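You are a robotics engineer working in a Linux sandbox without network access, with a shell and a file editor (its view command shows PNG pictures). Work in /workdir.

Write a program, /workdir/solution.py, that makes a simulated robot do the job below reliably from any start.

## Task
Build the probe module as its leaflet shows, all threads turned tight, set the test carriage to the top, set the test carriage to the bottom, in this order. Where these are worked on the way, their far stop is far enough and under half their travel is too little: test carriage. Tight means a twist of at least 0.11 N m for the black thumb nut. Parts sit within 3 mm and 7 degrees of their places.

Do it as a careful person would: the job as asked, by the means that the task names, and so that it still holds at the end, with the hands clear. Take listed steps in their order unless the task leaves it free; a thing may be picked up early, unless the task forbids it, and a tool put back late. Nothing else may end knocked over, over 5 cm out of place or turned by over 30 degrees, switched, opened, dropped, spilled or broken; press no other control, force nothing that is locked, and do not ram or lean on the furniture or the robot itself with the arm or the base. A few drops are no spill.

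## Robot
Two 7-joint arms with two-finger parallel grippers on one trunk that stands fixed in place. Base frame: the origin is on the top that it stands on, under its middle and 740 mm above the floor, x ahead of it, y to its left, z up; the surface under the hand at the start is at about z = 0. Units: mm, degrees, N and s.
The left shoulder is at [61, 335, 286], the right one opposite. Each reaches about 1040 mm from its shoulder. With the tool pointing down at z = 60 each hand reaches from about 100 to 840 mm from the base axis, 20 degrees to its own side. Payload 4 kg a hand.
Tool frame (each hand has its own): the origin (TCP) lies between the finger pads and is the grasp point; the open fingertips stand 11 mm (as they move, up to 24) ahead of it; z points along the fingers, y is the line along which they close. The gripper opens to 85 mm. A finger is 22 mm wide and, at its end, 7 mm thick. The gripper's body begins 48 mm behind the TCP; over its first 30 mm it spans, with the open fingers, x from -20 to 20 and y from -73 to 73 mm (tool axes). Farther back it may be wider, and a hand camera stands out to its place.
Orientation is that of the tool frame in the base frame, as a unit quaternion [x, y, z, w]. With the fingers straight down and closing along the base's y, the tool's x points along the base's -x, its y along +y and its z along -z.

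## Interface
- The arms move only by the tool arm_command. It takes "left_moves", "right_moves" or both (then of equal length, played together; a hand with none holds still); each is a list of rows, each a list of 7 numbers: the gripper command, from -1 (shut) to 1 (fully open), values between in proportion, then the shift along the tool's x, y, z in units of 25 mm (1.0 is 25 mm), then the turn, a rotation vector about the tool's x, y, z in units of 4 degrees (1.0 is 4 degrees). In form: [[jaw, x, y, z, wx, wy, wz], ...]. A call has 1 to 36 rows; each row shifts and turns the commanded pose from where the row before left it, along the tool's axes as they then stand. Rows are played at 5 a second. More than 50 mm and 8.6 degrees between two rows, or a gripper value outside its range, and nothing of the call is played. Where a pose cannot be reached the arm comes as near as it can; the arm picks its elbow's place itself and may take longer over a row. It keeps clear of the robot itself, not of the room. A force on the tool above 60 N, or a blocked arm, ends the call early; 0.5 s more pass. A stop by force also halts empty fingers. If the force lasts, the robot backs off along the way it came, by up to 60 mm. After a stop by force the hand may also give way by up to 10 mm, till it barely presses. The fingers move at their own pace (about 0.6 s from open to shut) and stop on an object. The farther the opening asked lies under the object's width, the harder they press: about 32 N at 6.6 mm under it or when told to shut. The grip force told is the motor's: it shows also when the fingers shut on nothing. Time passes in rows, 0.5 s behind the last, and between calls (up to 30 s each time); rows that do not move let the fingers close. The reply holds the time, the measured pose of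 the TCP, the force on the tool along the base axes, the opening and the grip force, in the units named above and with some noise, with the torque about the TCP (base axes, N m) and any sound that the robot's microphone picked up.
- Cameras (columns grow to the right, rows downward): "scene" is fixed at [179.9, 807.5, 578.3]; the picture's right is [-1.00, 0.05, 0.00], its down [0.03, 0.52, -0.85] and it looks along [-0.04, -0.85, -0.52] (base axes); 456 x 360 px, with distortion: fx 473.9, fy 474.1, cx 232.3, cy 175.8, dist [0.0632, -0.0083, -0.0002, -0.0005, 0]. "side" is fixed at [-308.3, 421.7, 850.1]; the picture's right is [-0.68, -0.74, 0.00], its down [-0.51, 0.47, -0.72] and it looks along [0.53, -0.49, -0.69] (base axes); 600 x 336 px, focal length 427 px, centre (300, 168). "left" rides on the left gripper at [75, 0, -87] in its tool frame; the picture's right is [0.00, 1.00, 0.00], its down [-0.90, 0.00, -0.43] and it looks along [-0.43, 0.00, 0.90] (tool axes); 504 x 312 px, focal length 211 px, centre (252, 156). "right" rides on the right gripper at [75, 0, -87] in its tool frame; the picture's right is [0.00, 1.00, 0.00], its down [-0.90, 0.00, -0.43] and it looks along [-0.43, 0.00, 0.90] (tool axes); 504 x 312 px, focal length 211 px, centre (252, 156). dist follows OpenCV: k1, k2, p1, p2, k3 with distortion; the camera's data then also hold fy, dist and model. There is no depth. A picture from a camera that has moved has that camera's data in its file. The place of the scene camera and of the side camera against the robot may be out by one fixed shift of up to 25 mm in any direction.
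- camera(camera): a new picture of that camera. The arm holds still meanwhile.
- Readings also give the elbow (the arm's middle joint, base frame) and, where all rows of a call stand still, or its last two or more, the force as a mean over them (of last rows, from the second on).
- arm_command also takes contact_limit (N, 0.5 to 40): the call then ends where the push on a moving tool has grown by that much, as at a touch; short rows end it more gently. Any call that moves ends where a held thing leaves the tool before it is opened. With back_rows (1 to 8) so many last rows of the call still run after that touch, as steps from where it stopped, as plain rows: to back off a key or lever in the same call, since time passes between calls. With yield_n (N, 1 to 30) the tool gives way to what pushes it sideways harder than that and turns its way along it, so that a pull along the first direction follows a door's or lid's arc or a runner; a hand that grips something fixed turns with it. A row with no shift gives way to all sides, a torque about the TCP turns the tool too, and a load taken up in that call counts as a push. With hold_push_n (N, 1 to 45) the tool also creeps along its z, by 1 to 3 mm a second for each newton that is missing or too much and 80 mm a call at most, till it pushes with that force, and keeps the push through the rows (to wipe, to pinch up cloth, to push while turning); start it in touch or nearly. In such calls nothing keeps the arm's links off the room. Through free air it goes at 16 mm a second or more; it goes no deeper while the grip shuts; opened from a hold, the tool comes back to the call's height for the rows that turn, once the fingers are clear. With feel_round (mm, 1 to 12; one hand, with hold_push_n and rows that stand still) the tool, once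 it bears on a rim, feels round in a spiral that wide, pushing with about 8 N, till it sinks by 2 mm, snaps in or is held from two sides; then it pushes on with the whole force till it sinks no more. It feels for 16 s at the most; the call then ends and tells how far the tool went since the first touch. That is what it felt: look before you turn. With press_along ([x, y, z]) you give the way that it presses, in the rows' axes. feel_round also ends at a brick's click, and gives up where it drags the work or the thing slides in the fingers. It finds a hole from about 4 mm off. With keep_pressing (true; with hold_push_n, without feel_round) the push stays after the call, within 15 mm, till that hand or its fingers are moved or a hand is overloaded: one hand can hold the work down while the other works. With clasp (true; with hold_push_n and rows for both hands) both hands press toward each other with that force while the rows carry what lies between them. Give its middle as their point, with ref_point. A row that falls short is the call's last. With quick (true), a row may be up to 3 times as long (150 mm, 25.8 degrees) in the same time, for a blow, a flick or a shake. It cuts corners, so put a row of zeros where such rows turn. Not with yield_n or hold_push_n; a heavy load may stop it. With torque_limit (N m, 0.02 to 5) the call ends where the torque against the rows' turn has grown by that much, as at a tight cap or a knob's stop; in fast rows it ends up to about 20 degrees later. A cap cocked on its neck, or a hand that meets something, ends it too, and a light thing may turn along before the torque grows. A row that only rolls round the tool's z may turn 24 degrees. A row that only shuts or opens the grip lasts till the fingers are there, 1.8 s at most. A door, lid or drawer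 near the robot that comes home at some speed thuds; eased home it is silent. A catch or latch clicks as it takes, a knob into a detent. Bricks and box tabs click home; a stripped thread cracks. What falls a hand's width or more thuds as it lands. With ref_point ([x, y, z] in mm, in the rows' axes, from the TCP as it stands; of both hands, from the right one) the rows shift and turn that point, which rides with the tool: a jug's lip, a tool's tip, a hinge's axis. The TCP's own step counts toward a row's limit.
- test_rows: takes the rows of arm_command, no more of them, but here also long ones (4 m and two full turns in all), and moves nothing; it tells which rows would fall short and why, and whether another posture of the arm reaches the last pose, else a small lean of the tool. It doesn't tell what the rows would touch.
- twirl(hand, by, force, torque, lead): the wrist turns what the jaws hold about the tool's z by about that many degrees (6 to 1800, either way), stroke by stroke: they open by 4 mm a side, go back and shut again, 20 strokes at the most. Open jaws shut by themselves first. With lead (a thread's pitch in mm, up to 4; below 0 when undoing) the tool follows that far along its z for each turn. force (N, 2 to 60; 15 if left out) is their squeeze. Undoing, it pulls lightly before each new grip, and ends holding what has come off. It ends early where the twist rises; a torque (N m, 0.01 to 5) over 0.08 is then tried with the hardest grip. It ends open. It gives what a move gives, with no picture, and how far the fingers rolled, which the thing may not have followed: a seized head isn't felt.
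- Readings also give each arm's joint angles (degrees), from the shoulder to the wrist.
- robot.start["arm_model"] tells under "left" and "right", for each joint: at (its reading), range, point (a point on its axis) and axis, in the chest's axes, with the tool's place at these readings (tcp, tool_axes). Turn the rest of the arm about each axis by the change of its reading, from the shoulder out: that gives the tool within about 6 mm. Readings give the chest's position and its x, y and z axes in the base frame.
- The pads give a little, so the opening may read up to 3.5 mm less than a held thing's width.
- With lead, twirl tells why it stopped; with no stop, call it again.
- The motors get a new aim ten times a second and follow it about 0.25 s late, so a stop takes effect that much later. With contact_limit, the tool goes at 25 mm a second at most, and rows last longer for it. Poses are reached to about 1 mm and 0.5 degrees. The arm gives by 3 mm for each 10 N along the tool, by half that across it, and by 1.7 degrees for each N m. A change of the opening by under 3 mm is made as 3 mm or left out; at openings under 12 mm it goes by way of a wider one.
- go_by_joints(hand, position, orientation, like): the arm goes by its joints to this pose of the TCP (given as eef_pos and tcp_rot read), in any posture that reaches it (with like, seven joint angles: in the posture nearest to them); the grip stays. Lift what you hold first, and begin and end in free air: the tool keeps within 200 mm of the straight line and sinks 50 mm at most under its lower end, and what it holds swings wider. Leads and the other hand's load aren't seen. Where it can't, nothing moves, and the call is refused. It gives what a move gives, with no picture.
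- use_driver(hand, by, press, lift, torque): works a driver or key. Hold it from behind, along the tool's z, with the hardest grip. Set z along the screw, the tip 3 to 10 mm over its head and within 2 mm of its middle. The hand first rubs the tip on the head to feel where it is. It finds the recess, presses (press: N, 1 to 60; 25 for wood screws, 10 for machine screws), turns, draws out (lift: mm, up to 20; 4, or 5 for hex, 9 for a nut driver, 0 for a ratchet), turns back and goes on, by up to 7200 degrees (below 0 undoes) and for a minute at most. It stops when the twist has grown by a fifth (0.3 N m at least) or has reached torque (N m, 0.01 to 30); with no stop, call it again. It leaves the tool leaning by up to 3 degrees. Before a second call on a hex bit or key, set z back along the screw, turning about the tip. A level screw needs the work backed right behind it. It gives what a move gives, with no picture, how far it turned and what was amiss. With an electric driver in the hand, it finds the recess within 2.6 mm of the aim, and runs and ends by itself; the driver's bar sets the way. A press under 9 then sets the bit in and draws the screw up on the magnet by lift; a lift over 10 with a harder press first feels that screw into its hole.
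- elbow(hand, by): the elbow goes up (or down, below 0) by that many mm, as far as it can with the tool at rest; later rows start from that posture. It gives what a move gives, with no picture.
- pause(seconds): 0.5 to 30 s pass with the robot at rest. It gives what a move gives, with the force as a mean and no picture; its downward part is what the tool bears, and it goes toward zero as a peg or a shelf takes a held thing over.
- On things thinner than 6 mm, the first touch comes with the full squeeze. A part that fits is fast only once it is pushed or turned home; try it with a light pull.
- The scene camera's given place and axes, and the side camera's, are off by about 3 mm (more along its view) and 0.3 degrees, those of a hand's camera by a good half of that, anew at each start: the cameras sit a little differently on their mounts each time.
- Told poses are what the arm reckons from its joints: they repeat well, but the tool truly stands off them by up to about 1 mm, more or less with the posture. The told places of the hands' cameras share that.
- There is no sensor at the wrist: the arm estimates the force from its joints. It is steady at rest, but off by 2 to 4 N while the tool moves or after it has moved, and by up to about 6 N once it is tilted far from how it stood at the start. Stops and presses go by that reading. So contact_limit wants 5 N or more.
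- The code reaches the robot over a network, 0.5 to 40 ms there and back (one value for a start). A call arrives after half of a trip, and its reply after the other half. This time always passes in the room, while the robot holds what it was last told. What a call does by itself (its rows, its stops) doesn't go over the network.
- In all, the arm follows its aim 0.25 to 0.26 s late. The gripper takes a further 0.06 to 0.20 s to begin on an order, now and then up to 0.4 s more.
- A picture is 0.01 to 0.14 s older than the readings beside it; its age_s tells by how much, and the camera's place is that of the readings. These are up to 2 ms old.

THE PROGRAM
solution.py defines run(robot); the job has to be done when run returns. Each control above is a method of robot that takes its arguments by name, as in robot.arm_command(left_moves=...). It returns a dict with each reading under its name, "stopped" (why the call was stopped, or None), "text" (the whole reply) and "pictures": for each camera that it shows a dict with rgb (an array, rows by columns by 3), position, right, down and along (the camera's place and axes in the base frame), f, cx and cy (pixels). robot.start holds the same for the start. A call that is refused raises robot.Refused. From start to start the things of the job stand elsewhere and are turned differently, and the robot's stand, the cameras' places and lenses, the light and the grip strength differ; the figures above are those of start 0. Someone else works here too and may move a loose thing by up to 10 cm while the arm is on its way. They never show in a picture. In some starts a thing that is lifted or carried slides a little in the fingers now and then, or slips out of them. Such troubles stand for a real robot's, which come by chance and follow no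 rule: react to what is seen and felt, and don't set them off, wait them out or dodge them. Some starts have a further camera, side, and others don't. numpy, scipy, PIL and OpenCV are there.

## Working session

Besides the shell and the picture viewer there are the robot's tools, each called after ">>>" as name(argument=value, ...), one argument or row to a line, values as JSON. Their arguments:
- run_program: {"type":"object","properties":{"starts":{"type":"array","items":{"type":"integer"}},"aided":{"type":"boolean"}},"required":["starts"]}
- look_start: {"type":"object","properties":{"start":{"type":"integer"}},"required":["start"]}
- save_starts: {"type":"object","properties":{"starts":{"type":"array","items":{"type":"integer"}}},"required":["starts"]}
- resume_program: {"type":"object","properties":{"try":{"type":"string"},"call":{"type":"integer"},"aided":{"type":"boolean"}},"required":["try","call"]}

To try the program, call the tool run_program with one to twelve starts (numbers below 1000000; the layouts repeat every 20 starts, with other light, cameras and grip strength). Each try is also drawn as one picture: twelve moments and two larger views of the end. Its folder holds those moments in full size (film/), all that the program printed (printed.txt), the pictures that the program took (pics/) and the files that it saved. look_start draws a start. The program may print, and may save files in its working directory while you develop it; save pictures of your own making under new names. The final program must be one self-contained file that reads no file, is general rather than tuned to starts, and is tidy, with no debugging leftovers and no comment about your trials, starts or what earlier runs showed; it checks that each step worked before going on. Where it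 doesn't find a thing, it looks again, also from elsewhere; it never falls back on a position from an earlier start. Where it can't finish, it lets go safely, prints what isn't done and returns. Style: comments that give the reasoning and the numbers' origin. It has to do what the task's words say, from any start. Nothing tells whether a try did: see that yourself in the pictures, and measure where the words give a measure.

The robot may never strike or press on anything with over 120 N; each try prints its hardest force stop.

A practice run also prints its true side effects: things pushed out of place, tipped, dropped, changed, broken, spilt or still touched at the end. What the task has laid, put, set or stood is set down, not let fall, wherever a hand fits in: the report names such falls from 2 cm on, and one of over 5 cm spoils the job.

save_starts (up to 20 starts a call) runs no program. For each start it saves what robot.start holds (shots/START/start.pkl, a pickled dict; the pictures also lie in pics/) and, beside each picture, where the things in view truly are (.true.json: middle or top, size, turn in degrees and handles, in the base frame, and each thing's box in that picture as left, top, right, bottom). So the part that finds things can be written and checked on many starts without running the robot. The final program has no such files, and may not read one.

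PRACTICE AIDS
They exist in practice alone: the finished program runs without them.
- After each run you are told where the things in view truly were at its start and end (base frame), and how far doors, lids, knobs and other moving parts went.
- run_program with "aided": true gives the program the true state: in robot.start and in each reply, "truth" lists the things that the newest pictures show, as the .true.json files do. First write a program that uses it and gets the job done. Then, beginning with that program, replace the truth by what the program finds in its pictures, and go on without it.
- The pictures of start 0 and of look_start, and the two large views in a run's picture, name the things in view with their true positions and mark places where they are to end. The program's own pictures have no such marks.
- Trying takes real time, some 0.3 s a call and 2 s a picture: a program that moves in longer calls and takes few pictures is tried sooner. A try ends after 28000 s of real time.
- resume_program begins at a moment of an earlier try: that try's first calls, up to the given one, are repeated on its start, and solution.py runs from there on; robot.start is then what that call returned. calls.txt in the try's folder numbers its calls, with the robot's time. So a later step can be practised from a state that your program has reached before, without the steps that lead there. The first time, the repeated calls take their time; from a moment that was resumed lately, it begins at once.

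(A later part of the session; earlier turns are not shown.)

```bash
cd /workdir; cat dev/models.py dev/find.py
```

```text
# ----------------------------------------------------------------------------- what there is
# All sizes were measured on the things themselves, in close pictures from the hand cameras.

# The test stand's frame has its origin on the bench under the middle of the carriage's plate, x toward the column.
PLATE, STUD_TOP, STUD_X = 55.0, 132.0, 49.0
HOLE_X, SLOT_X, POCKET_X = -24.4, -3.2, 21.0
HANDLE = np.array([84.0, -58.0, 51.0])
TRAVEL = 150.0
NEXT_DOOR = 280.0    # from this y on, beyond a line of tape, lies somebody else's kit

CARRIAGE = Shape([
    box(-64, 64, -31, 31, 45, PLATE),
    box(SLOT_X - 4.1, SLOT_X + 4.1, -21.2, 21.2, PLATE, 64, well=(1.3, 18.4)),
    box(POCKET_X - 17.4, POCKET_X + 17.4, -17.4, 17.4, PLATE, 61.5, well=(14.4, 14.4)),
    rod(3.1, PLATE, STUD_TOP, at=(-STUD_X, 0)),
    rod(3.1, PLATE, STUD_TOP, at=(STUD_X, 0)),
    box(64, 112.4, -20.3, 20.3, 45, 54),
    box(112.4, 133.7, -39.5, 39.5, 45, 103, "black"),
    rod(7.7, 33.8, 77.3, "red", at=HANDLE[[0, 2]], axes=turn(X, 90)),
], 2.5, marks=[(ring(7.15, PLATE, 1.5)[0] + HOLE_X * X, ring(7.15, PLATE, 1.5)[1])])

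COLUMN = Shape([
    box(95.5, 170, -60, 60, 0, 9.6, "black"),
    box(141, 158, -25, 25, 9.6, 275, "black"),
    box(112.4, 163.5, -42, 42, 275, 283.5, "black"),
    rod(5, 9.6, 275, at=(125, 28)),
    rod(5, 9.6, 275, at=(125, -28)),
], 4)

STAND = Shape(CARRIAGE.solids + COLUMN.solids, 4)

# The stand is bolted to its bench, half a metre from the wall that the bench ends at.
WALL = Shape([box(-700, 600, -600, -500, 0, 1200)], 400)

# A card that leans back by 30 degrees from its foot.
LEAFLET = Shape([box(0, 2, -210, 210, 0, 306, "paper", axes=turn(Y, 30))], 8)

# What the robot itself has on the bench, in the base frame: the mast with its bracket, and the arms' feet.
MAST = Shape([rod(54, 0, 70), box(-80, 72, -54, 54, 70, 104), box(-300, 10, -35, 35, 104, 900)], 15)
ARM_FOOT = Shape([rod(56, -290, 55)], 15)

# A part's frame has its origin in the middle of its underside and is turned as the stand's is once it is in place.
# The fingers close along its y axis, on the first solid of its shape.
#   period: the turn that leaves it the same (0 for a round one)
#   rests: the other ways it can lie on the bench, as degrees by which it is tipped about its y axis
#   low: how far down the fingertips may go, so that they stay clear of the plate when it is home
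#   seat, mouth: the height of its origin when home, and when it first meets what takes it
#   push: the force that brings it home, in N
Kind = namedtuple("Kind", "name shape period rests low seat mouth push", defaults=[(), 0, 0, 0, 0])

BUSH = Kind("guide bush", Shape([rod(10.8, 10, 20, "yellow", bore=4.4), rod(6.7, 0, 10, "yellow")]),
            0, (90, 180), 12, PLATE - 10, PLATE, 15)
PLUNGER = Kind("plunger", Shape([rod(8.8, 34.3, 44.3, "red"), rod(3.9, 0, 34.3), rod(3.4, 44.3, 56)]),
               0, (84,), 36, PLATE - 24.3, PLATE + 10, 6)
SPRING = Kind("spring", Shape([rod(6.1, 0, 34, "blue", bore=4.7)]),
              0, (90,), 10, PLATE + 20, PLATE + 32, 5)
BOARD = Kind("sensor board", Shape([box(-0.8, 0.8, -18, 18, 0, 40, "green"), box(-2, 2, -6, 6, 19, 31, "black")]),
             360, (90,), 19, PLATE, 64, 15)
MOTOR = Kind("motor", Shape([box(-13.4, 13.4, -13.4, 13.4, 5.5, 24, "black"), box(-13.6, 13.6, -13.6, 13.6, 24, 30, "steel"),
                             box(-13.6, 13.6, -13.6, 13.6, 0, 5.5), rod(2.5, 30, 42)]),
             90, (90,), 13, PLATE, 61.5, 12)
WHEEL = Kind("encoder wheel", Shape([rod(10.5, 0, 11.5, "yellow", bore=2.7)]),
             0, (90,), 2.5, PLATE + 33, PLATE + 42, 28)
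TUBE = Kind("spacer tube", Shape([rod(7.45, 0, 58, "steel", bore=3.75)]),
            0, (90,), 34, PLATE, STUD_TOP, 6)
COVER = Kind("cover", Shape([box(-62, 62, -28, 28, 0, 60.7, "white")], 2.5,
                            [(ring(3.7, 60.7, 1)[0] + x * X, ring(3.7, 60.7, 1)[1]) for x in (-STUD_X, STUD_X)]),
             180, (), 38, PLATE, STUD_TOP - 58, 8)
# A nut slides 10 mm down its stud before the thread takes; turning then brings it onto the cover.
NUT = Kind("thumb nut", Shape([rod(9.7, 0, 14, "black", bore=3.2)]),
           0, (90,), 3, STUD_TOP - 10, STUD_TOP, 5)
NUT_TIGHT, THREAD_PITCH = PLATE + 60.7, 1.0

# The wooden holder's frame is that of the sensor board that stands in it.
HOLDER = Kind("holder", Shape([
    box(-7.7, 7.7, -25, 25, 0, 14, "wood", well=(2.4, 19.9)),
    box(-60, -7.7, -18, 18, 0, 5.3, "wood"),
    box(-96, -60, -18, 18, 0, 24, "wood"),
], 2.5, marks=[(ring(4.9, 24, 1.5)[0] - 78 * X, ring(4.9, 24, 1.5)[1])]), 360)

# Whatever else stands about, such as the small modules of the kit next door.
STRANGER = Kind("other thing", Shape([rod(14, 0, 28, "odd")], 3), 0)

# The leaflet's steps 2 to 10: each part, and how far along the plate it goes.
STEPS = [(BUSH, HOLE_X), (PLUNGER, HOLE_X), (SPRING, HOLE_X), (BOARD, SLOT_X), (MOTOR, POCKET_X), (WHEEL, POCKET_X),
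         (TUBE, STUD_X), (TUBE, -STUD_X), (COVER, 0.0), (NUT, STUD_X), (NUT, -STUD_X)]


def width(kind):
    return 2 * kind.shape.solids[0].half[1]


def resting(kind, tipped=0):
    """The pose of a part that rests on the bench at the origin, tipped by so many degrees."""
    pose = Pose(R=turn(Y, float(tipped)))
    middle = pose @ kind.shape.middle
    return pose.shifted([-middle[0] * bool(tipped), 0, -(pose @ kind.shape.skin)[:, 2].min()])


class Part(Thing):
    """A part, or a sighting of one with its score."""

    def __init__(self, kind, pose, score=0.0):
        super().__init__(kind.shape, pose)
        self.kind, self.score = kind, score

    @property
    def lying(self):
        return 20 < self.pose.tilt < 160

    def overlaps(self, other):
        apart = np.linalg.norm(self.middle - other.middle)
        return apart < 10 or apart < 70 and min(self.distance(other.middle), other.distance(self.middle)) < 3


def fingertip(opening):
    """How far the fingertips stand ahead of the TCP: the fingers swing on links of 57.5 mm."""
    return np.sqrt(57.5 ** 2 - (opening / 2 - 5.7) ** 2) - 33


@lru_cache(None)
def gripper(opening):
    """The hand in the tool frame: pads, knuckles and linkage, then the body, its plug, the camera and the wrist's camera."""
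    h, t = opening / 2, fingertip(opening)
    solids = []
    for side in (1, -1):
        solids += [box(-11, 11, side * h, side * (h + 7), t - 37.5, t),
                   box(-9, 9, side * (h + 7), side * (h + 13), t - 40, t - 15),
                   box(-20, 20, side * (h + 1), side * (h + 16), -60, t - 37),
                   box(-14, 14, side * (h + 16), side * (h + 32), -70, t - 42)]
    wide = max(63, h + 32)
    solids += [box(-20, 20, -wide, wide, -100, -48), rod(38, -190, -100), box(-55, -30, -17, 17, -116, -80),
               box(65, 98, -12, 12, -112, -80), box(38, 65, -8, 8, -126, -98), box(38, 81, -45, 45, -163, -135)]
    return Shape(solids, 6)



# ----------------------------------------------------------------------------- finding things

# Hue and its leeway in degrees, and the saturation from which it counts; both are taken against the bench's grey.
HUES = {"red": (4, 14, 0.25), "wood": (31, 8, 0.2), "yellow": (39, 9, 0.3), "green": (85, 45, 0.1),
        "blue": (-138, 25, 0.1), "paper": (27, 35, 0.045)}
# The lightness, against the bench's, at which a grey begins to count, and at which it counts in full.
GREYS = {"black": (0.68, 0.45), "steel": (0.3, 0.55), "white": (1.0, 1.15)}


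def ramp(value, none, full):
    return np.clip((value - none) / (full - none), 0, 1)


class Cues:
    """A view read for paints and for level edges, leaving out the pixels that show a known thing."""

    def __init__(self, view, things, floor=0.0):
        self.view = view
        rays = view.rays[1::3, 1::3].reshape(-1, 3)
        spots = view.camera.p + rays * (floor + 8 - view.camera.p[2]) / np.minimum(rays[:, 2:], -0.1)
        bare = (rays[:, 2] < -0.1) & in_sight(view.camera.p, spots, view.own + things)
        self.bare = cv2.resize(bare.reshape(-1, view.size[0] // 3).astype(np.float32), view.size.tolist())
        grey = np.median(view.rgb[self.bare >= self.bare.max() / 2], axis=0)
        r, g, b = cv2.split(cv2.GaussianBlur(view.rgb, (0, 0), 0.8) / grey)
        self.light, warm, leafy = (r + g + b) / 3, r - (g + b) / 2, 0.866 * (g - b)
        self.hue = np.degrees(np.arctan2(leafy, warm))
        self.saturation = np.hypot(warm, leafy) / (self.light + 0.15)
        self.layers = {}

    def likeness(self, cue, where=...):
        """How much each pixel looks like a paint (0 to 1), or like a level edge with that heading (-1 to 1)."""
        light, saturation = self.light[where], self.saturation[where]
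        if cue in HUES:
            hue, leeway, least = HUES[cue]
            return ramp(np.abs(wrap(self.hue[where] - hue)), 1.5 * leeway, leeway / 2) * ramp(saturation, 0.6 * least, 1.3 * least)
        if cue in GREYS:
            return ramp(saturation, 0.25, 0.12) * ramp(light, *GREYS[cue])
        if cue == "odd":
            return np.maximum(ramp(saturation, 0.1, 0.2), ramp(np.abs(light - 1), 0.15, 0.3))
        return self.view.level_grain[where] @ np.float32([np.cos(np.radians(2 * cue)), np.sin(np.radians(2 * cue))])

    def layer(self, cue):
        """The likeness where the bench is bare, and that mask, as one picture."""
        if cue not in self.layers:
            self.layers[cue] = np.dstack([self.likeness(cue) * self.bare, self.bare]).astype(np.float32)
        return self.layers[cue]


def votes(cues, probes, step, size):
    """How well some probes (a point and its cue) are borne out when shifted to each cell of a level grid."""
    total = np.zeros((size[1], size[0], 2), np.float32)
    for picture in cues:
        view = picture.view
        lens = np.array([[view.f, 0, view.centre[0]], [0, view.f, view.centre[1]], [0, 0, 1]]) @ view.camera.R.T
        for point, cue in probes:
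            homography = lens @ np.column_stack([step * X, step * Y, point - view.camera.p])
            total += cv2.warpPerspective(picture.layer(cue), homography, size, flags=cv2.WARP_INVERSE_MAP | cv2.INTER_LINEAR)
    return total[..., 0] / (total[..., 1] + 0.4 * len(probes))


def probes_from_above(shape, pose):
    """The paints that show from above, and two dozen points on the upper level edges with their rough headings."""
    eye = pose.inverse @ (pose.p + 2000 * UP)
    points, ways = shape.outline(eye)
    ways, height = ways @ pose.R.T, (pose @ points)[:, 2] - (pose @ shape.skin)[:, 2].min()
    keep = (shape.hit(eye, points, -0.5).min(1) > 1) & (np.abs(ways[:, 2]) < 0.5) & (height > 0.4 * height.max())
    headings = np.round(np.degrees(np.arctan2(ways[:, 1], ways[:, 0])) / 22.5) % 8 * 22.5
    edges = list(zip(pose @ points[keep], headings[keep]))[::keep.sum() // 24 + 1]
    return [(pose @ point, paint) for point, paint in shape.paints(eye)], edges


def grid_step(shape):
    return 2.5 if shape.radius < 40 else min(shape.radius / 8, 15)


def guesses(cues, shape, rest, yaws, area, count, others):
    """The poses within an area (two corners) at which a shape that rests like this stands out most."""
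    step = grid_step(shape)
    size = tuple(int(n) for n in (area[1] - area[0]) / step + 1)
    poses = [Pose([*area[0], 0], turn(UP, yaw)) @ rest for yaw in yaws]
    scores = []
    for pose in poses:
        paints, edges = probes_from_above(shape, pose)
        score = votes(cues, paints, step, size)
        # Edges are about 3 mm wide in the pictures; a coarser grid would step over them.
        scores.append(np.sqrt(score * np.maximum(votes(cues, edges, step, size), 0)) if step < 3 else score)
    scores = np.array(scores)
    best = scores.max(0)
    best = cv2.GaussianBlur(best, (0, 0), 0.6) - 0.8 * cv2.GaussianBlur(best, (0, 0), 5)
    rows, columns = np.nonzero((best == cv2.dilate(best, np.ones((9, 9)))) & (best > 0.08))
    order = np.argsort(-best[rows, columns])
    peaks = [poses[scores[:, j, i].argmax()].shifted([step * i, step * j, 0]) for j, i in zip(rows[order], columns[order])]
    return [pose for pose in peaks if all(other.distance(pose @ shape.middle) > 0 for other in others)][:count]


def paint_share(thing, cues, others):
    """How far the thing has its own paints, where they show."""
    likeness = []
    for picture in cues:
        found = thing.shape.paints(thing.pose.inverse @ picture.view.camera.p)
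        for paint in {paint for _, paint in found}:
            points = thing.pose @ [point for point, its in found if its == paint]
            columns, rows = picture.view.project(points[picture.view.shows(points, others)]).round().astype(int).T
            likeness += picture.likeness(paint, (rows, columns)).tolist()
    return np.mean(likeness) if likeness else 0.0


def exposure(thing, view, others):
    """The share of a thing that a view shows."""
    return view.shows(thing.pose @ thing.shape.skin, others).mean()


def shows_plainly(view, thing, others):
    """Whether a view would leave no doubt about a thing: it is near, hardly hidden, and not seen edge-on."""
    pixels = cv2.contourArea(cv2.convexHull(view.project(thing.pose @ thing.shape.skin).astype(np.float32)))
    return np.linalg.norm(view.camera.p - thing.middle) < 290 and pixels > 150 and exposure(thing, view, others) > 0.7


def appraise(thing, cues, others, search, swing):
    """Fits a thing to the six pictures that show it best, and scores (up to 1) how well edges and paints bear it out."""
    shown = np.array([exposure(thing, picture.view, others) for picture in cues])
    worth = shown / [np.linalg.norm(picture.view.camera.p - thing.middle) for picture in cues]
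    cues = [cues[i] for i in np.argsort(-worth)[:6] if shown[i]]
    views = [picture.view for picture in cues]
    # A thing that stands has its height from the bench; one that lies may be propped up a little.
    spread = [4, 4, *([0.7, 3, 3] if 20 < thing.pose.tilt < 160 else [0.01] * 3), 5 if swing else 0.01]
    thing.pose = refine(thing, views, others, spread, search=search, swing=swing)
    if search > 10:
        thing.pose = refine(thing, views, others, spread, search=search / 3, swing=swing / 3)
    return match(thing, views, others)[0] * (0.3 + 0.7 * paint_share(thing, cues, others)) * ramp(shown.max(), -0.2, 0.5)


def square(middle, half):
    return np.asarray(middle)[:2] + [[-half], [half]]


def support(point, things):
    """The height of the low thing, if any, that a part stands on at this point: the holder or the column's foot."""
    above, below = np.array([*point[:2], 30.0]), np.array([[*point[:2], 0.0]])
    share = min(thing.shape.hit(thing.pose.inverse @ above, thing.pose.inverse @ below).min() for thing in things)
    return 30 * max(0.0, 1 - share)


# Scores: a hint is worth a closer look; a part that is seen plainly from nearby scores more than SURE.
HINT, LIKELY, SURE = 0.17, 0.32, 0.42
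REACHED = np.array([[-30.0, -480.0], [680.0, 480.0]])    # the part of the bench that the hands reach


class Bench:
    """What is known to be on the bench."""

    def __init__(self, robot_things):
        self.fixed = list(robot_things)
        self.stand = self.carriage = None
        self.seated = []
        self.sightings = []

    def find_stand(self, views):
        """Finds the test stand and the leaflets; tells whether the stand was found."""
        def best(shape, yaws, area, others):
            cues = [Cues(view, others) for view in views]
            found = [Thing(shape, pose) for pose in guesses(cues, shape, Pose(), yaws, area, 3, others)]
            found = [(appraise(thing, cues, others, 30, 12), thing) for thing in found]
            note('big',[(round(float(s),2),t.pose.p.round().tolist(),round(t.pose.yaw,1)) for s,t in found])  #dbg
            found = [(score, thing) for score, thing in found if all(other.distance(thing.middle) > 20 for other in others if other.shape is shape)]
            score, thing = max(found, key=lambda pair: pair[0], default=(0, None))
            return thing if score > LIKELY else None

        stand = best(STAND, np.arange(0, 360.0, 15), REACHED, self.fixed)
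        if stand:
            self.stand = Pose(stand.pose.p * [1, 1, 0], turn(UP, stand.pose.yaw))
            self.carriage = Thing(CARRIAGE, self.stand)
            self.fixed += [Thing(COLUMN, self.stand), Thing(WALL, self.stand)]
            # Leaflets face the robot, and stand partly out of its reach.
            while leaflet := best(LEAFLET, np.arange(-45, 46.0, 15), REACHED * [1.1, 1.55], self.steady):
                self.fixed.append(leaflet)
        return bool(stand)

    @property
    def steady(self):
        return self.fixed + [self.carriage] + self.seated

    @property
    def raised(self):
        return self.carriage.pose.p[2]

    def move_carriage(self, pose):
        change = pose @ self.carriage.pose.inverse
        for thing in [self.carriage] + self.seated:
            thing.pose = change @ thing.pose

    def wanted(self, kind):
        """How many of a kind are yet to be built in."""
        return sum(step[0] is kind for step in STEPS) - sum(part.kind is kind for part in self.seated) + (kind is HOLDER)

    @property
    def loose(self):
        """The sightings that are believed, best first: none where a better one is, and spare ones only where likely."""
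        chosen, ranked = [], sorted(self.sightings, key=lambda part: -part.score)
        for spare in (False, True):
            for part in ranked:
                needed = part.kind is STRANGER or sum(other.kind is part.kind for other in chosen) < self.wanted(part.kind)
                if (needed or spare and part.score > LIKELY) and not any(map(part.overlaps, chosen)):
                    chosen.append(part)
        return chosen

    def things(self, *but):
        return [thing for thing in self.steady + self.loose if thing not in but]

    def best(self, kind):
        return next((part for part in self.loose if part.kind is kind), None)

    def update(self, views, area, sought=None):
        """Reads some views for what stands within an area, in place of what was thought to stand where they show."""
        others, before = self.steady, self.loose

        def in_view(part):
            screens = others + [other for other in before if not other.overlaps(part)]
            within = (area[0] < part.middle[:2]).all() and (part.middle[:2] < area[1]).all()
            return within and max(exposure(part, view, screens) for view in views) > 0.45

        stale = [part for part in self.sightings if in_view(part)]
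        self.sightings = [part for part in self.sightings if part not in stale]
        # The large things go first, since they hide the small ones.
        for kinds in ([HOLDER, COVER], [BUSH, PLUNGER, SPRING, BOARD, MOTOR, WHEEL, TUBE, NUT, STRANGER]):
            cues = [Cues(view, others) for view in views]
            for kind in [kind for kind in kinds if self.wanted(kind) or kind is STRANGER]:
                self.weigh([Part(kind, part.pose) for part in stale if part.kind is kind], cues, others)
                for tipped in (0, *kind.rests):
                    likely = sum(part.kind is kind and part.score > LIKELY for part in self.sightings)
                    if not tipped or kind is sought or likely < self.wanted(kind):
                        self.weigh(self.proposals(kind, tipped, cues, area, others), cues, others)
            others = others + [part for part in self.loose if part.kind in kinds and part.score > LIKELY]

    def confirm(self, part, views):
        """Fits a part to close views; tells whether it is still there in the last, and no other kind fits better."""
        cues, others = [Cues(view, self.steady) for view in views], self.things(part)
        score = appraise(part, cues, others, 3, 3 if part.lying or part.kind.period else 0)
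        foot = Pose([*part.middle[:2], (part.pose @ part.shape.skin)[:, 2].min()])
        rivals = [appraise(Part(kind, foot), cues, others, 5, 0) for kind in (BUSH, PLUNGER, SPRING, WHEEL, TUBE, NUT)
                  if kind is not part.kind and self.wanted(kind)]
        note('  near',round(score,2),np.round(rivals,2),match(part, views[-1:], others),part.middle.round(1),round(part.pose.tilt,1),round(part.pose.yaw,1),true(part.kind.name,part.middle))  #dbg
        return score > max([LIKELY, *rivals]) and match(part, views[-1:], others)[0] > score / 2

    def proposals(self, kind, tipped, cues, area, others):
        if kind is BOARD and not tipped:
            # On edge it shows too little to be searched for, and stands only in its holder.
            return [Part(kind, holder.pose) for holder in others if holder.shape is HOLDER.shape]
        yaws = np.arange(0, 360 if tipped % 180 else kind.period or 1, 15.0)
        count = (40 if kind is STRANGER else 8) if len(cues) > 2 else (8 if kind is STRANGER else 3)
        poses = guesses(cues, kind.shape, resting(kind, tipped), yaws, area, count, others)
        # Next door has look-alikes. One of our parts can only have been stood there, and at most 100 mm in.
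        border = np.inf if kind is STRANGER else NEXT_DOOR + 100 * (not tipped)
        return [Part(kind, pose.shifted(support(pose @ kind.shape.middle, others) * UP))
                for pose in poses if (self.stand.inverse @ pose.p)[1] < border]

    def weigh(self, parts, cues, others):
        """Keeps those of these proposed parts that the pictures bear out."""
        for part in parts:
            plain = any(shows_plainly(picture.view, part, others) for picture in cues)
            if part.kind is STRANGER:
                # It just loses to any part that may be in its place.
                part.score = SURE if plain else HINT
                keep = paint_share(part, cues, others) > 0.65
            else:
                part.score = appraise(part, cues, others, 2 * grid_step(part.shape), 12 if part.lying or part.kind.period else 0)
                part.score *= 0.8 if part.lying else 1    # lying, a round part is much like any small block
                keep = part.score > (SURE if plain else HINT)
                if part.score>.25 and len(cues)<3: note('     seen',part.kind.name,part.middle.round(1),round(part.pose.tilt),round(part.pose.yaw),round(part.score,2),plain)  #dbg
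            rivals = [other for other in self.sightings if other.kind is part.kind and other.overlaps(part)]
            if keep and all(part.score > other.score for other in rivals):
                self.sightings = [other for other in self.sightings if other not in rivals] + [part]
```

```bash
cd /workdir; cat dev/geom.py dev/chain.py dev/see.py
```

```text
# ----------------------------------------------------------------------------- geometry

X, Y, UP = np.eye(3)
FINGERS_DOWN = np.diag([-1.0, 1.0, -1.0])


def unit(v):
    v = np.asarray(v, float)
    return v / np.maximum(np.linalg.norm(v, axis=-1, keepdims=True), 1e-9)


def turn(axis, degrees):
    """Rotation matrices about unit axes; both may be arrays."""
    return Rotation.from_rotvec(np.asarray(axis, float) * np.radians(degrees)[..., None]).as_matrix()


def pointing(yaw, pitch=0.0, roll=0.0):
    """The tool's axes. At yaw 0 the fingers close along y and the camera looks toward +x; pitch tips them that way."""
    return turn(UP, yaw) @ turn(Y, -pitch) @ turn(X, roll) @ FINGERS_DOWN


def wrap(degrees, period=360.0):
    return (degrees + period / 2) % period - period / 2


def angle(a, b):
    return float(np.degrees(np.arccos(np.clip(unit(a) @ unit(b), -1, 1))))


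def lattice(*ticks):
    return np.stack(np.meshgrid(*ticks, indexing="ij"), -1).reshape(-1, len(ticks)).astype(float)


class Pose:
    """A frame within another: its axes as the columns of R, and its origin p."""

    def __init__(self, p=(0.0, 0.0, 0.0), R=np.eye(3)):
        self.p, self.R = np.array(p, float), np.array(R, float)

    def __matmul__(self, other):
        if isinstance(other, Pose):
            return Pose(self.R @ other.p + self.p, self.R @ other.R)
        return np.asarray(other, float) @ self.R.T + self.p

    @property
    def inverse(self):
        return Pose(-self.p @ self.R, self.R.T)

    @property
    def z(self):
        return self.R[:, 2]

    @property
    def yaw(self):
        """The heading of the y axis, which stays level when a hand is pitched or a part is laid on its side."""
        return float(np.degrees(np.arctan2(-self.R[0, 1], self.R[1, 1])))

    @property
    def tilt(self):
        return angle(self.z, UP)

    def shifted(self, by):
        return Pose(self.p + by, self.R)

    def turned(self, degrees):
        """Turned about its own z."""
        return Pose(self.p, self.R @ turn(UP, degrees))

    def way_to(self, other, shift, degrees):
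        """The poses on the straight way to another, in even steps of at most this shift and turn."""
        twist = Rotation.from_matrix(self.R.T @ other.R).as_rotvec(degrees=True)
        count = int(max(np.linalg.norm(other.p - self.p) / shift, np.linalg.norm(twist) / degrees)) + 1
        return [Pose(self.p + t * (other.p - self.p), self.R @ turn(twist, t)) for t in np.arange(1, count + 1) / count]


Solid = namedtuple("Solid", "centre half round bore paint axes")


def box(x0, x1, y0, y1, z0, z1, paint=None, well=None, axes=np.eye(3)):
    """A block; `well` is half the size (x, y) of an opening in its top."""
    low, high = np.array([x0, y0, z0], float), np.array([x1, y1, z1], float)
    return Solid(axes @ (low + high) / 2, np.abs(high - low) / 2, False, well, paint, axes)


def rod(radius, z0, z1, paint=None, at=(0.0, 0.0), bore=None, axes=np.eye(3)):
    """A cylinder along the z of `axes`; `bore` is the radius of a hole through it."""
    centre = axes @ np.array([at[0], at[1], (z0 + z1) / 2])
    return Solid(centre, np.array([radius, radius, abs(z1 - z0) / 2]), True, bore, paint, axes)


def stroke(a, b, spacing):
    """Points along a straight edge, and its direction at each."""
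    a, b = np.array(a, float), np.array(b, float)
    count = max(2, round(np.linalg.norm(b - a) / spacing))
    return a + (np.arange(count)[:, None] + 0.5) / count * (b - a), np.tile(unit(b - a), (count, 1))


def ring(radius, z, spacing):
    """Points along a circle about the z axis, and its direction at each."""
    a = np.linspace(0, 2 * np.pi, max(10, round(2 * np.pi * radius / spacing)), endpoint=False)
    c, s = np.cos(a), np.sin(a)
    return np.stack([radius * c, radius * s, z + 0 * a], 1), np.stack([-s, c, 0 * a], 1)


def joined(pieces):
    return tuple(np.vstack(column) for column in zip(*pieces))


class Shape:
    """A rigid thing made of blocks and cylinders, in a frame of its own; `marks` are further edges to be seen on it."""

    def __init__(self, solids, spacing=1.5, marks=()):
        self.solids, self.spacing = solids, spacing
        self.centre = np.array([s.centre for s in solids])
        self.half = np.array([s.half for s in solids])
        self.axes = np.array([s.axes for s in solids])
        self.round = np.array([s.round for s in solids])
        self.creases = joined(self.edges(spacing) + list(marks))
        self.skin = joined(self.edges(max(spacing, 5)))[0]
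        self.middle = (self.skin.min(0) + self.skin.max(0)) / 2
        self.radius = np.linalg.norm(self.skin - self.middle, axis=1).max()

    @cached_property
    def kernels(self):
        """A few points within each painted solid."""
        points = []
        for s in self.solids:
            if s.paint:
                counts = np.clip(np.round(np.sqrt(s.half / 2)), 1, 6)
                points.append(s.centre + lattice(*[(2 * np.arange(n) + 1) / n - 1 for n in counts]) * s.half @ s.axes.T)
        return np.vstack(points)

    def paints(self, eye):
        """Those of these points at which an eye sees a paint, each with that paint."""
        first = [self.solids[i].paint for i in self.hit(eye, self.kernels).argmin(1)]
        return [(point, paint) for point, paint in zip(self.kernels, first) if paint]

    def edges(self, spacing):
        found = []
        for s in self.solids:
            x, y, z = s.half
            if s.round:
                pieces = [ring(r, h, spacing) for r in (x, s.bore) if r for h in {-z, z}]
            else:
                loops = [(x, y, -z), (x, y, z)] + ([(*s.bore, z)] if s.bore else [])
                around = [(1, 1), (-1, 1), (-1, -1), (1, -1)]
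                pieces = [stroke((i * x, j * y, -z), (i * x, j * y, z), spacing) for i, j in around]
                pieces += [stroke((i * a, j * b, h), (k * a, m * b, h), spacing)
                           for a, b, h in loops for (i, j), (k, m) in zip(around, around[1:] + around[:1])]
            found += [(p @ s.axes.T + s.centre, way @ s.axes.T) for p, way in pieces]
        return found

    def outline(self, eye):
        """The creases, and the lines along which the cylinders turn away from an eye."""
        pieces = [self.creases]
        for s in self.solids:
            if s.round and s.half[2] > 1:
                e = (eye - s.centre) @ s.axes
                grazing = np.arccos(min(1.0, s.half[0] / max(np.hypot(e[0], e[1]), 1e-6)))
                for a in np.arctan2(e[1], e[0]) + np.array([grazing, -grazing]):
                    x, y = s.half[0] * np.cos(a), s.half[0] * np.sin(a)
                    p, way = stroke((x, y, -s.half[2]), (x, y, s.half[2]), self.spacing)
                    pieces.append((p @ s.axes.T + s.centre, way @ s.axes.T))
        return joined(pieces)

    def hit(self, eye, points, grow=-0.1):
        """How far (0 at the eye, 1 at the point) each sight line runs till it meets each solid; inf for a miss."""
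        o = np.einsum("mi,mij->mj", eye - self.centre, self.axes)
        d = np.einsum("ni,mij->nmj", points - eye, self.axes, optimize=True) + 1e-9
        half = np.maximum(self.half + grow, 1e-3)
        a, b = (-half - o) / d, (half - o) / d
        enter, leave = np.minimum(a, b), np.maximum(a, b)
        if self.round.any():
            r = self.round
            dd = (d[:, r, :2] ** 2).sum(-1)
            od = (d[:, r, :2] * o[r, :2]).sum(-1)
            square = od ** 2 - dd * ((o[r, :2] ** 2).sum(-1) - half[r, 0] ** 2)
            root = np.sqrt(np.maximum(square, 0))
            enter[:, r, :2] = np.where(square > 0, (-od - root) / dd, np.inf)[..., None]
            leave[:, r, :2] = ((-od + root) / dd)[..., None]
        enter, leave = enter.max(-1), leave.min(-1)
        return np.where((enter < leave) & (enter > 0), enter, np.inf)

    def distance(self, points):
        """From each point to the nearest solid; below zero inside one."""
        nearest = np.full(points.shape[:-1], np.inf)
        for s in self.solids:
            x, y, z = np.abs(np.moveaxis((points - s.centre) @ s.axes, -1, 0))
            over = [np.hypot(x, y) - s.half[0]] if s.round else [x - s.half[0], y - s.half[1]]
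            over.append(z - s.half[2])
            outside = np.sqrt(sum(np.maximum(o, 0) ** 2 for o in over))
            nearest = np.minimum(nearest, outside + np.minimum(np.maximum.reduce(over), 0))
        return nearest


class Thing:
    """A shape and where it is believed to be; the pose is None while that is unknown."""

    def __init__(self, shape, pose=None):
        self.shape, self.pose = shape, pose

    @property
    def middle(self):
        return self.pose @ self.shape.middle

    def distance(self, points):
        return self.shape.distance(self.pose.inverse @ points)


def clearance(shape, poses, things, enough=30.0):
    """The gap between a shape at each of some poses and the nearest thing; no more than `enough` is told."""
    p, R = np.array([pose.p for pose in poses]), np.array([pose.R for pose in poses])
    middles = R @ shape.middle + p
    gap = np.full(len(p), enough)
    for thing in things:
        near = thing.distance(middles) < shape.radius + enough
        if not near.any():
            continue
        # Two solids come nearest on an edge of one or the other, so each one's edges are tried against the other.
        mine = thing.distance(shape.skin @ R[near].transpose(0, 2, 1) + p[near, None]).min(1)
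        skin = thing.pose @ thing.shape.skin
        skin = skin[cdist(skin, middles[near]).min(1) < shape.radius + enough]
        theirs = shape.distance((skin - p[near, None]) @ R[near]).min(1, initial=enough)
        gap[near] = np.minimum(gap[near], np.minimum(mine, theirs))
    return gap


# ----------------------------------------------------------------------------- kinematics

class Chain:
    """Kinematics of one arm, from the model that the robot tells at the start."""

    def __init__(self, model, chest):
        self.at = np.array(model["at"], float)
        self.range = np.array(model["range"], float)
        self.points = np.array(model["point"], float) + chest
        self.axes = unit(model["axis"])
        self.tcp = np.array(model["tcp"], float) + chest
        self.tool = Rotation.from_matrix(np.array(model["tool_axes"], float).T).as_matrix()
        self.shoulder = self.points[1]
        self.upper = np.linalg.norm(self.points[3] - self.points[1])
        self.fore = np.linalg.norm(self.points[5] - self.points[3])
        self.hand = np.linalg.norm(self.tcp - self.points[5])
        self.sense = -np.sign(self.axes[0, 2])

    def forward(self, q):
        q = np.atleast_2d(q)
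        R = np.broadcast_to(np.eye(3), (len(q), 3, 3))
        t = np.zeros((len(q), 3))
        points, axes = [], []
        for j in range(7):
            points.append(R @ self.points[j] + t)
            axes.append(R @ self.axes[j])
            R = R @ turn(self.axes[j], q[:, j] - self.at[j])
            t = points[-1] - R @ self.points[j]
        return R @ self.tcp + t, R @ self.tool, np.stack(points, 1), np.stack(axes, 1)

    def settle(self, q, p, R, rounds=4):
        q = np.array(np.atleast_2d(q), float)
        for i in range(rounds + 1):
            tcp, tool, points, axes = self.forward(q)
            error = np.hstack([p - tcp, 300 * Rotation.from_matrix(R @ tool.transpose(0, 2, 1)).as_rotvec()])
            if i < rounds:
                J = np.concatenate([np.cross(axes, tcp[:, None] - points), 300 * axes], 2)
                step = J @ np.linalg.solve(J.transpose(0, 2, 1) @ J + 25 * np.eye(6), error[..., None])
                q += np.clip(np.degrees(step[..., 0]), -15, 15)
        return q, np.linalg.norm(error, axis=1)

    def postures(self, p, R, swivel):
        z = R[:, :, 2]
        reach = p - self.hand * z - self.shoulder
        d = np.linalg.norm(reach, axis=1, keepdims=True)
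        n = reach / d
        along = np.clip((d ** 2 + self.upper ** 2 - self.fore ** 2) / (2 * d), -self.upper, self.upper - 1)
        up = unit(UP - n * n[:, 2:])
        s = np.radians(swivel)[:, None]
        elbow = n * along + np.sqrt(self.upper ** 2 - along ** 2) * (np.cos(s) * up + np.sin(s) * np.cross(n, up))
        u, f = unit(elbow), unit(reach - elbow)
        a2, a4, a6 = unit(np.cross(UP, u)), unit(np.cross(u, f)), unit(np.cross(f, z))

        def between(a, b, about):
            return np.degrees(np.arctan2((np.cross(a, b) * about).sum(-1), (a * b).sum(-1)))

        k = self.sense
        q = np.stack([between(np.array([0.0, 1, 0]), a2, -k * UP), between(UP, u, a2), between(a2, a4, k * u),
                      between(u, f, a4), between(a4, a6, k * f), between(f, z, a6),
                      wrap(between(a6, R[:, :, 1], k * z) + 180)], 1)
        back = np.abs(q[:, 2]) > 100
        q[back, :3] = wrap(q[back, :3] * [1, -1, 1] + [180, 0, 180])
        return self.settle(q, p, R)


# ----------------------------------------------------------------------------- seeing

def finger_edges():
    """The sharp edges of the wide-open fingers and of the palm, in the tool frame."""
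    lines = [((11, 44, 7.6), (11, 49, 7.6)), ((-9, 42.85, 11.15), (7, 42.85, 11.2)), ((-11, 42.85, -24), (-11, 42.85, 8)),
             ((11, 44.2, -24), (11, 44.15, 7)), ((11, 49.4, -24), (11, 49.4, 0)), ((11, 45, -26.45), (11, 49, -26.45)),
             ((12, 8.5, -49.6), (12, 14.5, -49.6)), ((12, 1.5, -51.25), (12, 6.5, -49.9))]
    return joined([stroke(np.multiply(a, [1, side, 1]), np.multiply(b, [1, side, 1]), 1.2) for a, b in lines for side in (1, -1)])


def in_sight(eye, points, things):
    """Which points can be seen from an eye past these things."""
    seen = np.ones(len(points), bool)
    if things and len(points):
        middles = np.array([thing.middle for thing in things]) - eye
        along = np.maximum(middles @ unit(points - eye).T, 0)
        passing = (middles ** 2).sum(1)[:, None] - along ** 2
        for thing, near in zip(things, passing < np.square([[thing.shape.radius + 2] for thing in things])):
            near &= seen
            if near.any():
                back = thing.pose.inverse
                seen[near] = thing.shape.hit(back @ eye, back @ points[near], 0.7).min(1) > 1
    return seen


Edges = namedtuple("Edges", "points pixels normals")


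class View:
    """A picture, the true place of the camera that took it, and the hand that shows in it."""

    def __init__(self, picture, camera, own=()):
        self.rgb, self.camera, self.own = np.asarray(picture["rgb"], np.float32), camera, list(own)
        self.f = picture["f"]
        self.centre = np.array([picture["cx"], picture["cy"]]) - 0.5    # the told centre counts from the pixels' corner
        self.size = np.array(self.rgb.shape[1::-1])

    def project(self, points):
        local = (points - self.camera.p) @ self.camera.R
        return local[..., :2] / np.maximum(local[..., 2:], 1) * self.f + self.centre

    def inside(self, pixels):
        return ((pixels > 3) & (pixels < self.size - 4)).all(-1)

    def shows(self, points, others=()):
        """Which points lie in the picture with neither the hand nor one of the other things before them."""
        seen = self.inside(self.project(points))
        seen[seen] = in_sight(self.camera.p, points[seen], [*self.own, *others])
        return seen

    def edges(self, points, ways):
        """Edge points in the picture; those of edges that point at the camera are left out."""
        pixels = self.project(points)
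        along = self.project(points + 0.1 * ways) - pixels
        keep = np.linalg.norm(along, axis=1) * np.linalg.norm(points - self.camera.p, axis=1) > 0.03 * self.f
        return Edges(points[keep], pixels[keep], unit(along[keep])[:, ::-1] * [1, -1])

    def outline(self, thing, others=()):
        eye = thing.pose.inverse @ self.camera.p
        points, ways = thing.shape.outline(eye)
        seen = thing.shape.hit(eye, points).min(1) > 1
        points, ways = thing.pose @ points[seen], ways[seen] @ thing.pose.R.T
        seen = self.shows(points, others)
        return self.edges(points[seen], ways[seen])

    @cached_property
    def gradient(self):
        smooth = cv2.GaussianBlur(self.rgb, (0, 0), 0.6)
        return cv2.Scharr(smooth, -1, 1, 0) / 32, cv2.Scharr(smooth, -1, 0, 1) / 32

    @cached_property
    def faint(self):
        """The gradient below which an edge is not told from grain and soft shadows: three times the usual one."""
        gx, gy = self.gradient
        return float(np.sqrt(9 * np.median((gx * gx + gy * gy).sum(2)) + 4))

    @cached_property
    def grain(self):
        """The edge direction at each pixel as (cos, sin) of twice its angle, fading where the edge is faint."""
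        gx, gy = self.gradient
        xx, yy, xy = (gx * gx).sum(2), (gy * gy).sum(2), (gx * gy).sum(2)
        return np.dstack([xx - yy, 2 * xy]) / (xx + yy + self.faint ** 2)[..., None]

    @cached_property
    def rays(self):
        """The sight line of each pixel, in the base frame."""
        pixels = (np.dstack(np.meshgrid(*map(np.arange, self.size))) - self.centre) / self.f
        return (pixels @ self.camera.R[:, :2].T + self.camera.z).astype(np.float32)

    @cached_property
    def level_grain(self):
        """The same for the heading that each pixel's edge has in the room if it is a level one."""
        across = np.arctan2(self.grain[..., 1], self.grain[..., 0]) / 2
        along = np.dstack([-np.sin(across), np.cos(across)]) @ self.camera.R[:, :2].T
        level = along * self.rays[..., 2:] - self.rays * along[..., 2:]
        twice = 2 * np.arctan2(level[..., 1], level[..., 0])
        return (np.dstack([np.cos(twice), np.sin(twice)]) * np.linalg.norm(self.grain, axis=2, keepdims=True)).astype(np.float32)

    def agreement(self, edges, shifts):
        """For each shift of a thing, how well (-1 to 1) each of its edge points lies on an edge of its own direction."""
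        nx, ny = edges.normals.T
        found = sample(self.grain, self.project(edges.points + shifts[:, None]))
        return found[..., 0] * (nx * nx - ny * ny) + found[..., 1] * 2 * nx * ny

    def offsets(self, edges, reach):
        """How far along its normal each point has to go to the picture's nearest edge, and how sure that edge is."""
        steps = np.arange(-reach - 0.5, reach + 0.6, 0.25)
        where = edges.pixels[:, None] + steps[:, None] * edges.normals[:, None]
        gx, gy = (sample(g, where, cv2.INTER_CUBIC) for g in self.gradient)
        nx, ny = edges.normals.T[..., None, None]
        across, along = np.linalg.norm(gx * nx + gy * ny, axis=2), np.linalg.norm(gx * ny - gy * nx, axis=2)
        middle = across[:, 2:-2]
        peak = (middle >= across[:, 1:-3]) & (middle > across[:, 3:-1]) & (middle > 2 * along[:, 2:-2])
        merit = peak * np.sqrt(middle) * np.exp(-(steps[2:-2] / reach) ** 2)
        best = merit.argmax(1) + 2
        before, top, after = (across[np.arange(len(best)), best + k] for k in (-2, 0, 2))
        between = np.clip((before - after) / 2 / np.minimum(before - 2 * top + after, -1e-6), -1, 1)
        return steps[best] + between / 2, (merit.max(1) > 0) * top ** 2 / (top ** 2 + 4 * self.faint ** 2)


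def sample(image, pixels, how=cv2.INTER_LINEAR):
    return cv2.remap(image, pixels.astype(np.float32), None, how)


def fit(pose, edges_at, views, spread, axes=np.eye(3), reaches=(3, 2, 1.5, 1.5)):
    """Moves a pose till the edges that `edges_at(pose, view)` gives lie on the pictures' edges.

    `spread` is how far off the pose may be: mm along the `axes`, then degrees about them.
    """
    prior = np.diag(1 / np.square(spread, dtype=float))
    step = np.zeros(6)
    fitted = pose
    for reach in reaches:
        normal, pull = prior.copy(), -prior @ step
        for view in views:
            edges = edges_at(fitted, view)
            if len(edges.points) < 4:
                continue
            offset, sure = view.offsets(edges, reach)
            # An edge is good to 0.3 px, and some four neighbouring points share their error.
            weight = sure / (1 + (offset / (0.3 * reach)) ** 2) ** 2 / (4 * 0.3 ** 2)
            local = view.camera.inverse @ edges.points
            slope = np.column_stack([edges.normals, -(edges.normals * local[:, :2]).sum(1) / local[:, 2]])
            slope = slope * view.f / local[:, 2:] @ view.camera.R.T
            jacobian = np.hstack([slope @ axes, np.radians(np.cross(edges.points - fitted.p, slope) @ axes)])
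            normal += jacobian.T @ (jacobian * weight[:, None])
            pull += jacobian.T @ (weight * offset)
        step += np.linalg.solve(normal, pull)
        fitted = Pose(pose.p + axes @ step[:3], turn(axes @ step[3:], 1) @ pose.R)
    return fitted


def camera_mount(pictures, nominal):
    """Where a hand's camera truly sits on the tool, from where the open fingers show in its pictures."""
    points, ways = finger_edges()
    points, ways = nominal.inverse @ points, ways @ nominal.R
    views = [View(picture, Pose()) for picture in pictures]
    # The mount is off by about 1 mm across the view, 2 mm along it and 0.1 degrees.
    shifts = lattice(np.arange(-4, 4.1, 0.5), np.arange(-4, 4.1, 0.5), np.arange(-7, 7.1))
    score = sum(view.agreement(view.edges(points, ways), shifts).mean(1) for view in views)
    seen = fit(Pose(shifts[score.argmax()]), lambda pose, view: view.edges(pose @ points, ways), views,
               [1, 1, 2, 0.1, 0.1, 0.1])
    return nominal @ seen.inverse


def match(thing, views, others=(), shifts=np.zeros((1, 3))):
    """For each shift of a thing, the share of its outline that the pictures bear out; a mere glimpse counts for less."""
    total, count = np.zeros(len(shifts)), 0
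    for view in views:
        edges = view.outline(thing, others)
        n = len(edges.points)
        if n:
            every = n // 60 + 1 if len(shifts) > 1 else 1
            total += n * view.agreement(Edges(*(column[::every] for column in edges)), shifts).mean(1)
            count += n
    return total / max(count, 50)


def refine(thing, views, others, spread, axes=np.eye(3), search=4.0, swing=0.0):
    """The thing's pose by these pictures, looked for within `search` mm and `swing` degrees of its present one."""
    step = max(0.8, search / 6)
    shifts = lattice(*[np.arange(-search, search + 0.1, step) if s > 1 else [0] for s in spread[:3]]) @ axes.T
    turns = int(np.radians(swing) * thing.shape.radius / step / 1.5)
    tries = []
    for yaw in np.arange(-turns, turns + 1) * swing / max(turns, 1):
        turned = turn(axes[:, 2], yaw) @ thing.pose.R
        pose = Pose(thing.middle - turned @ thing.shape.middle, turned)
        scores = match(Thing(thing.shape, pose), views, others, shifts) - 1e-4 * (np.linalg.norm(shifts, axis=1) + abs(yaw))
        tries.append((scores.max(), pose.shifted(shifts[scores.argmax()])))
    start = max(tries, key=lambda t: t[0])[1]
    return fit(start, lambda pose, view: view.outline(Thing(thing.shape, pose), others), views, spread, axes)
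```

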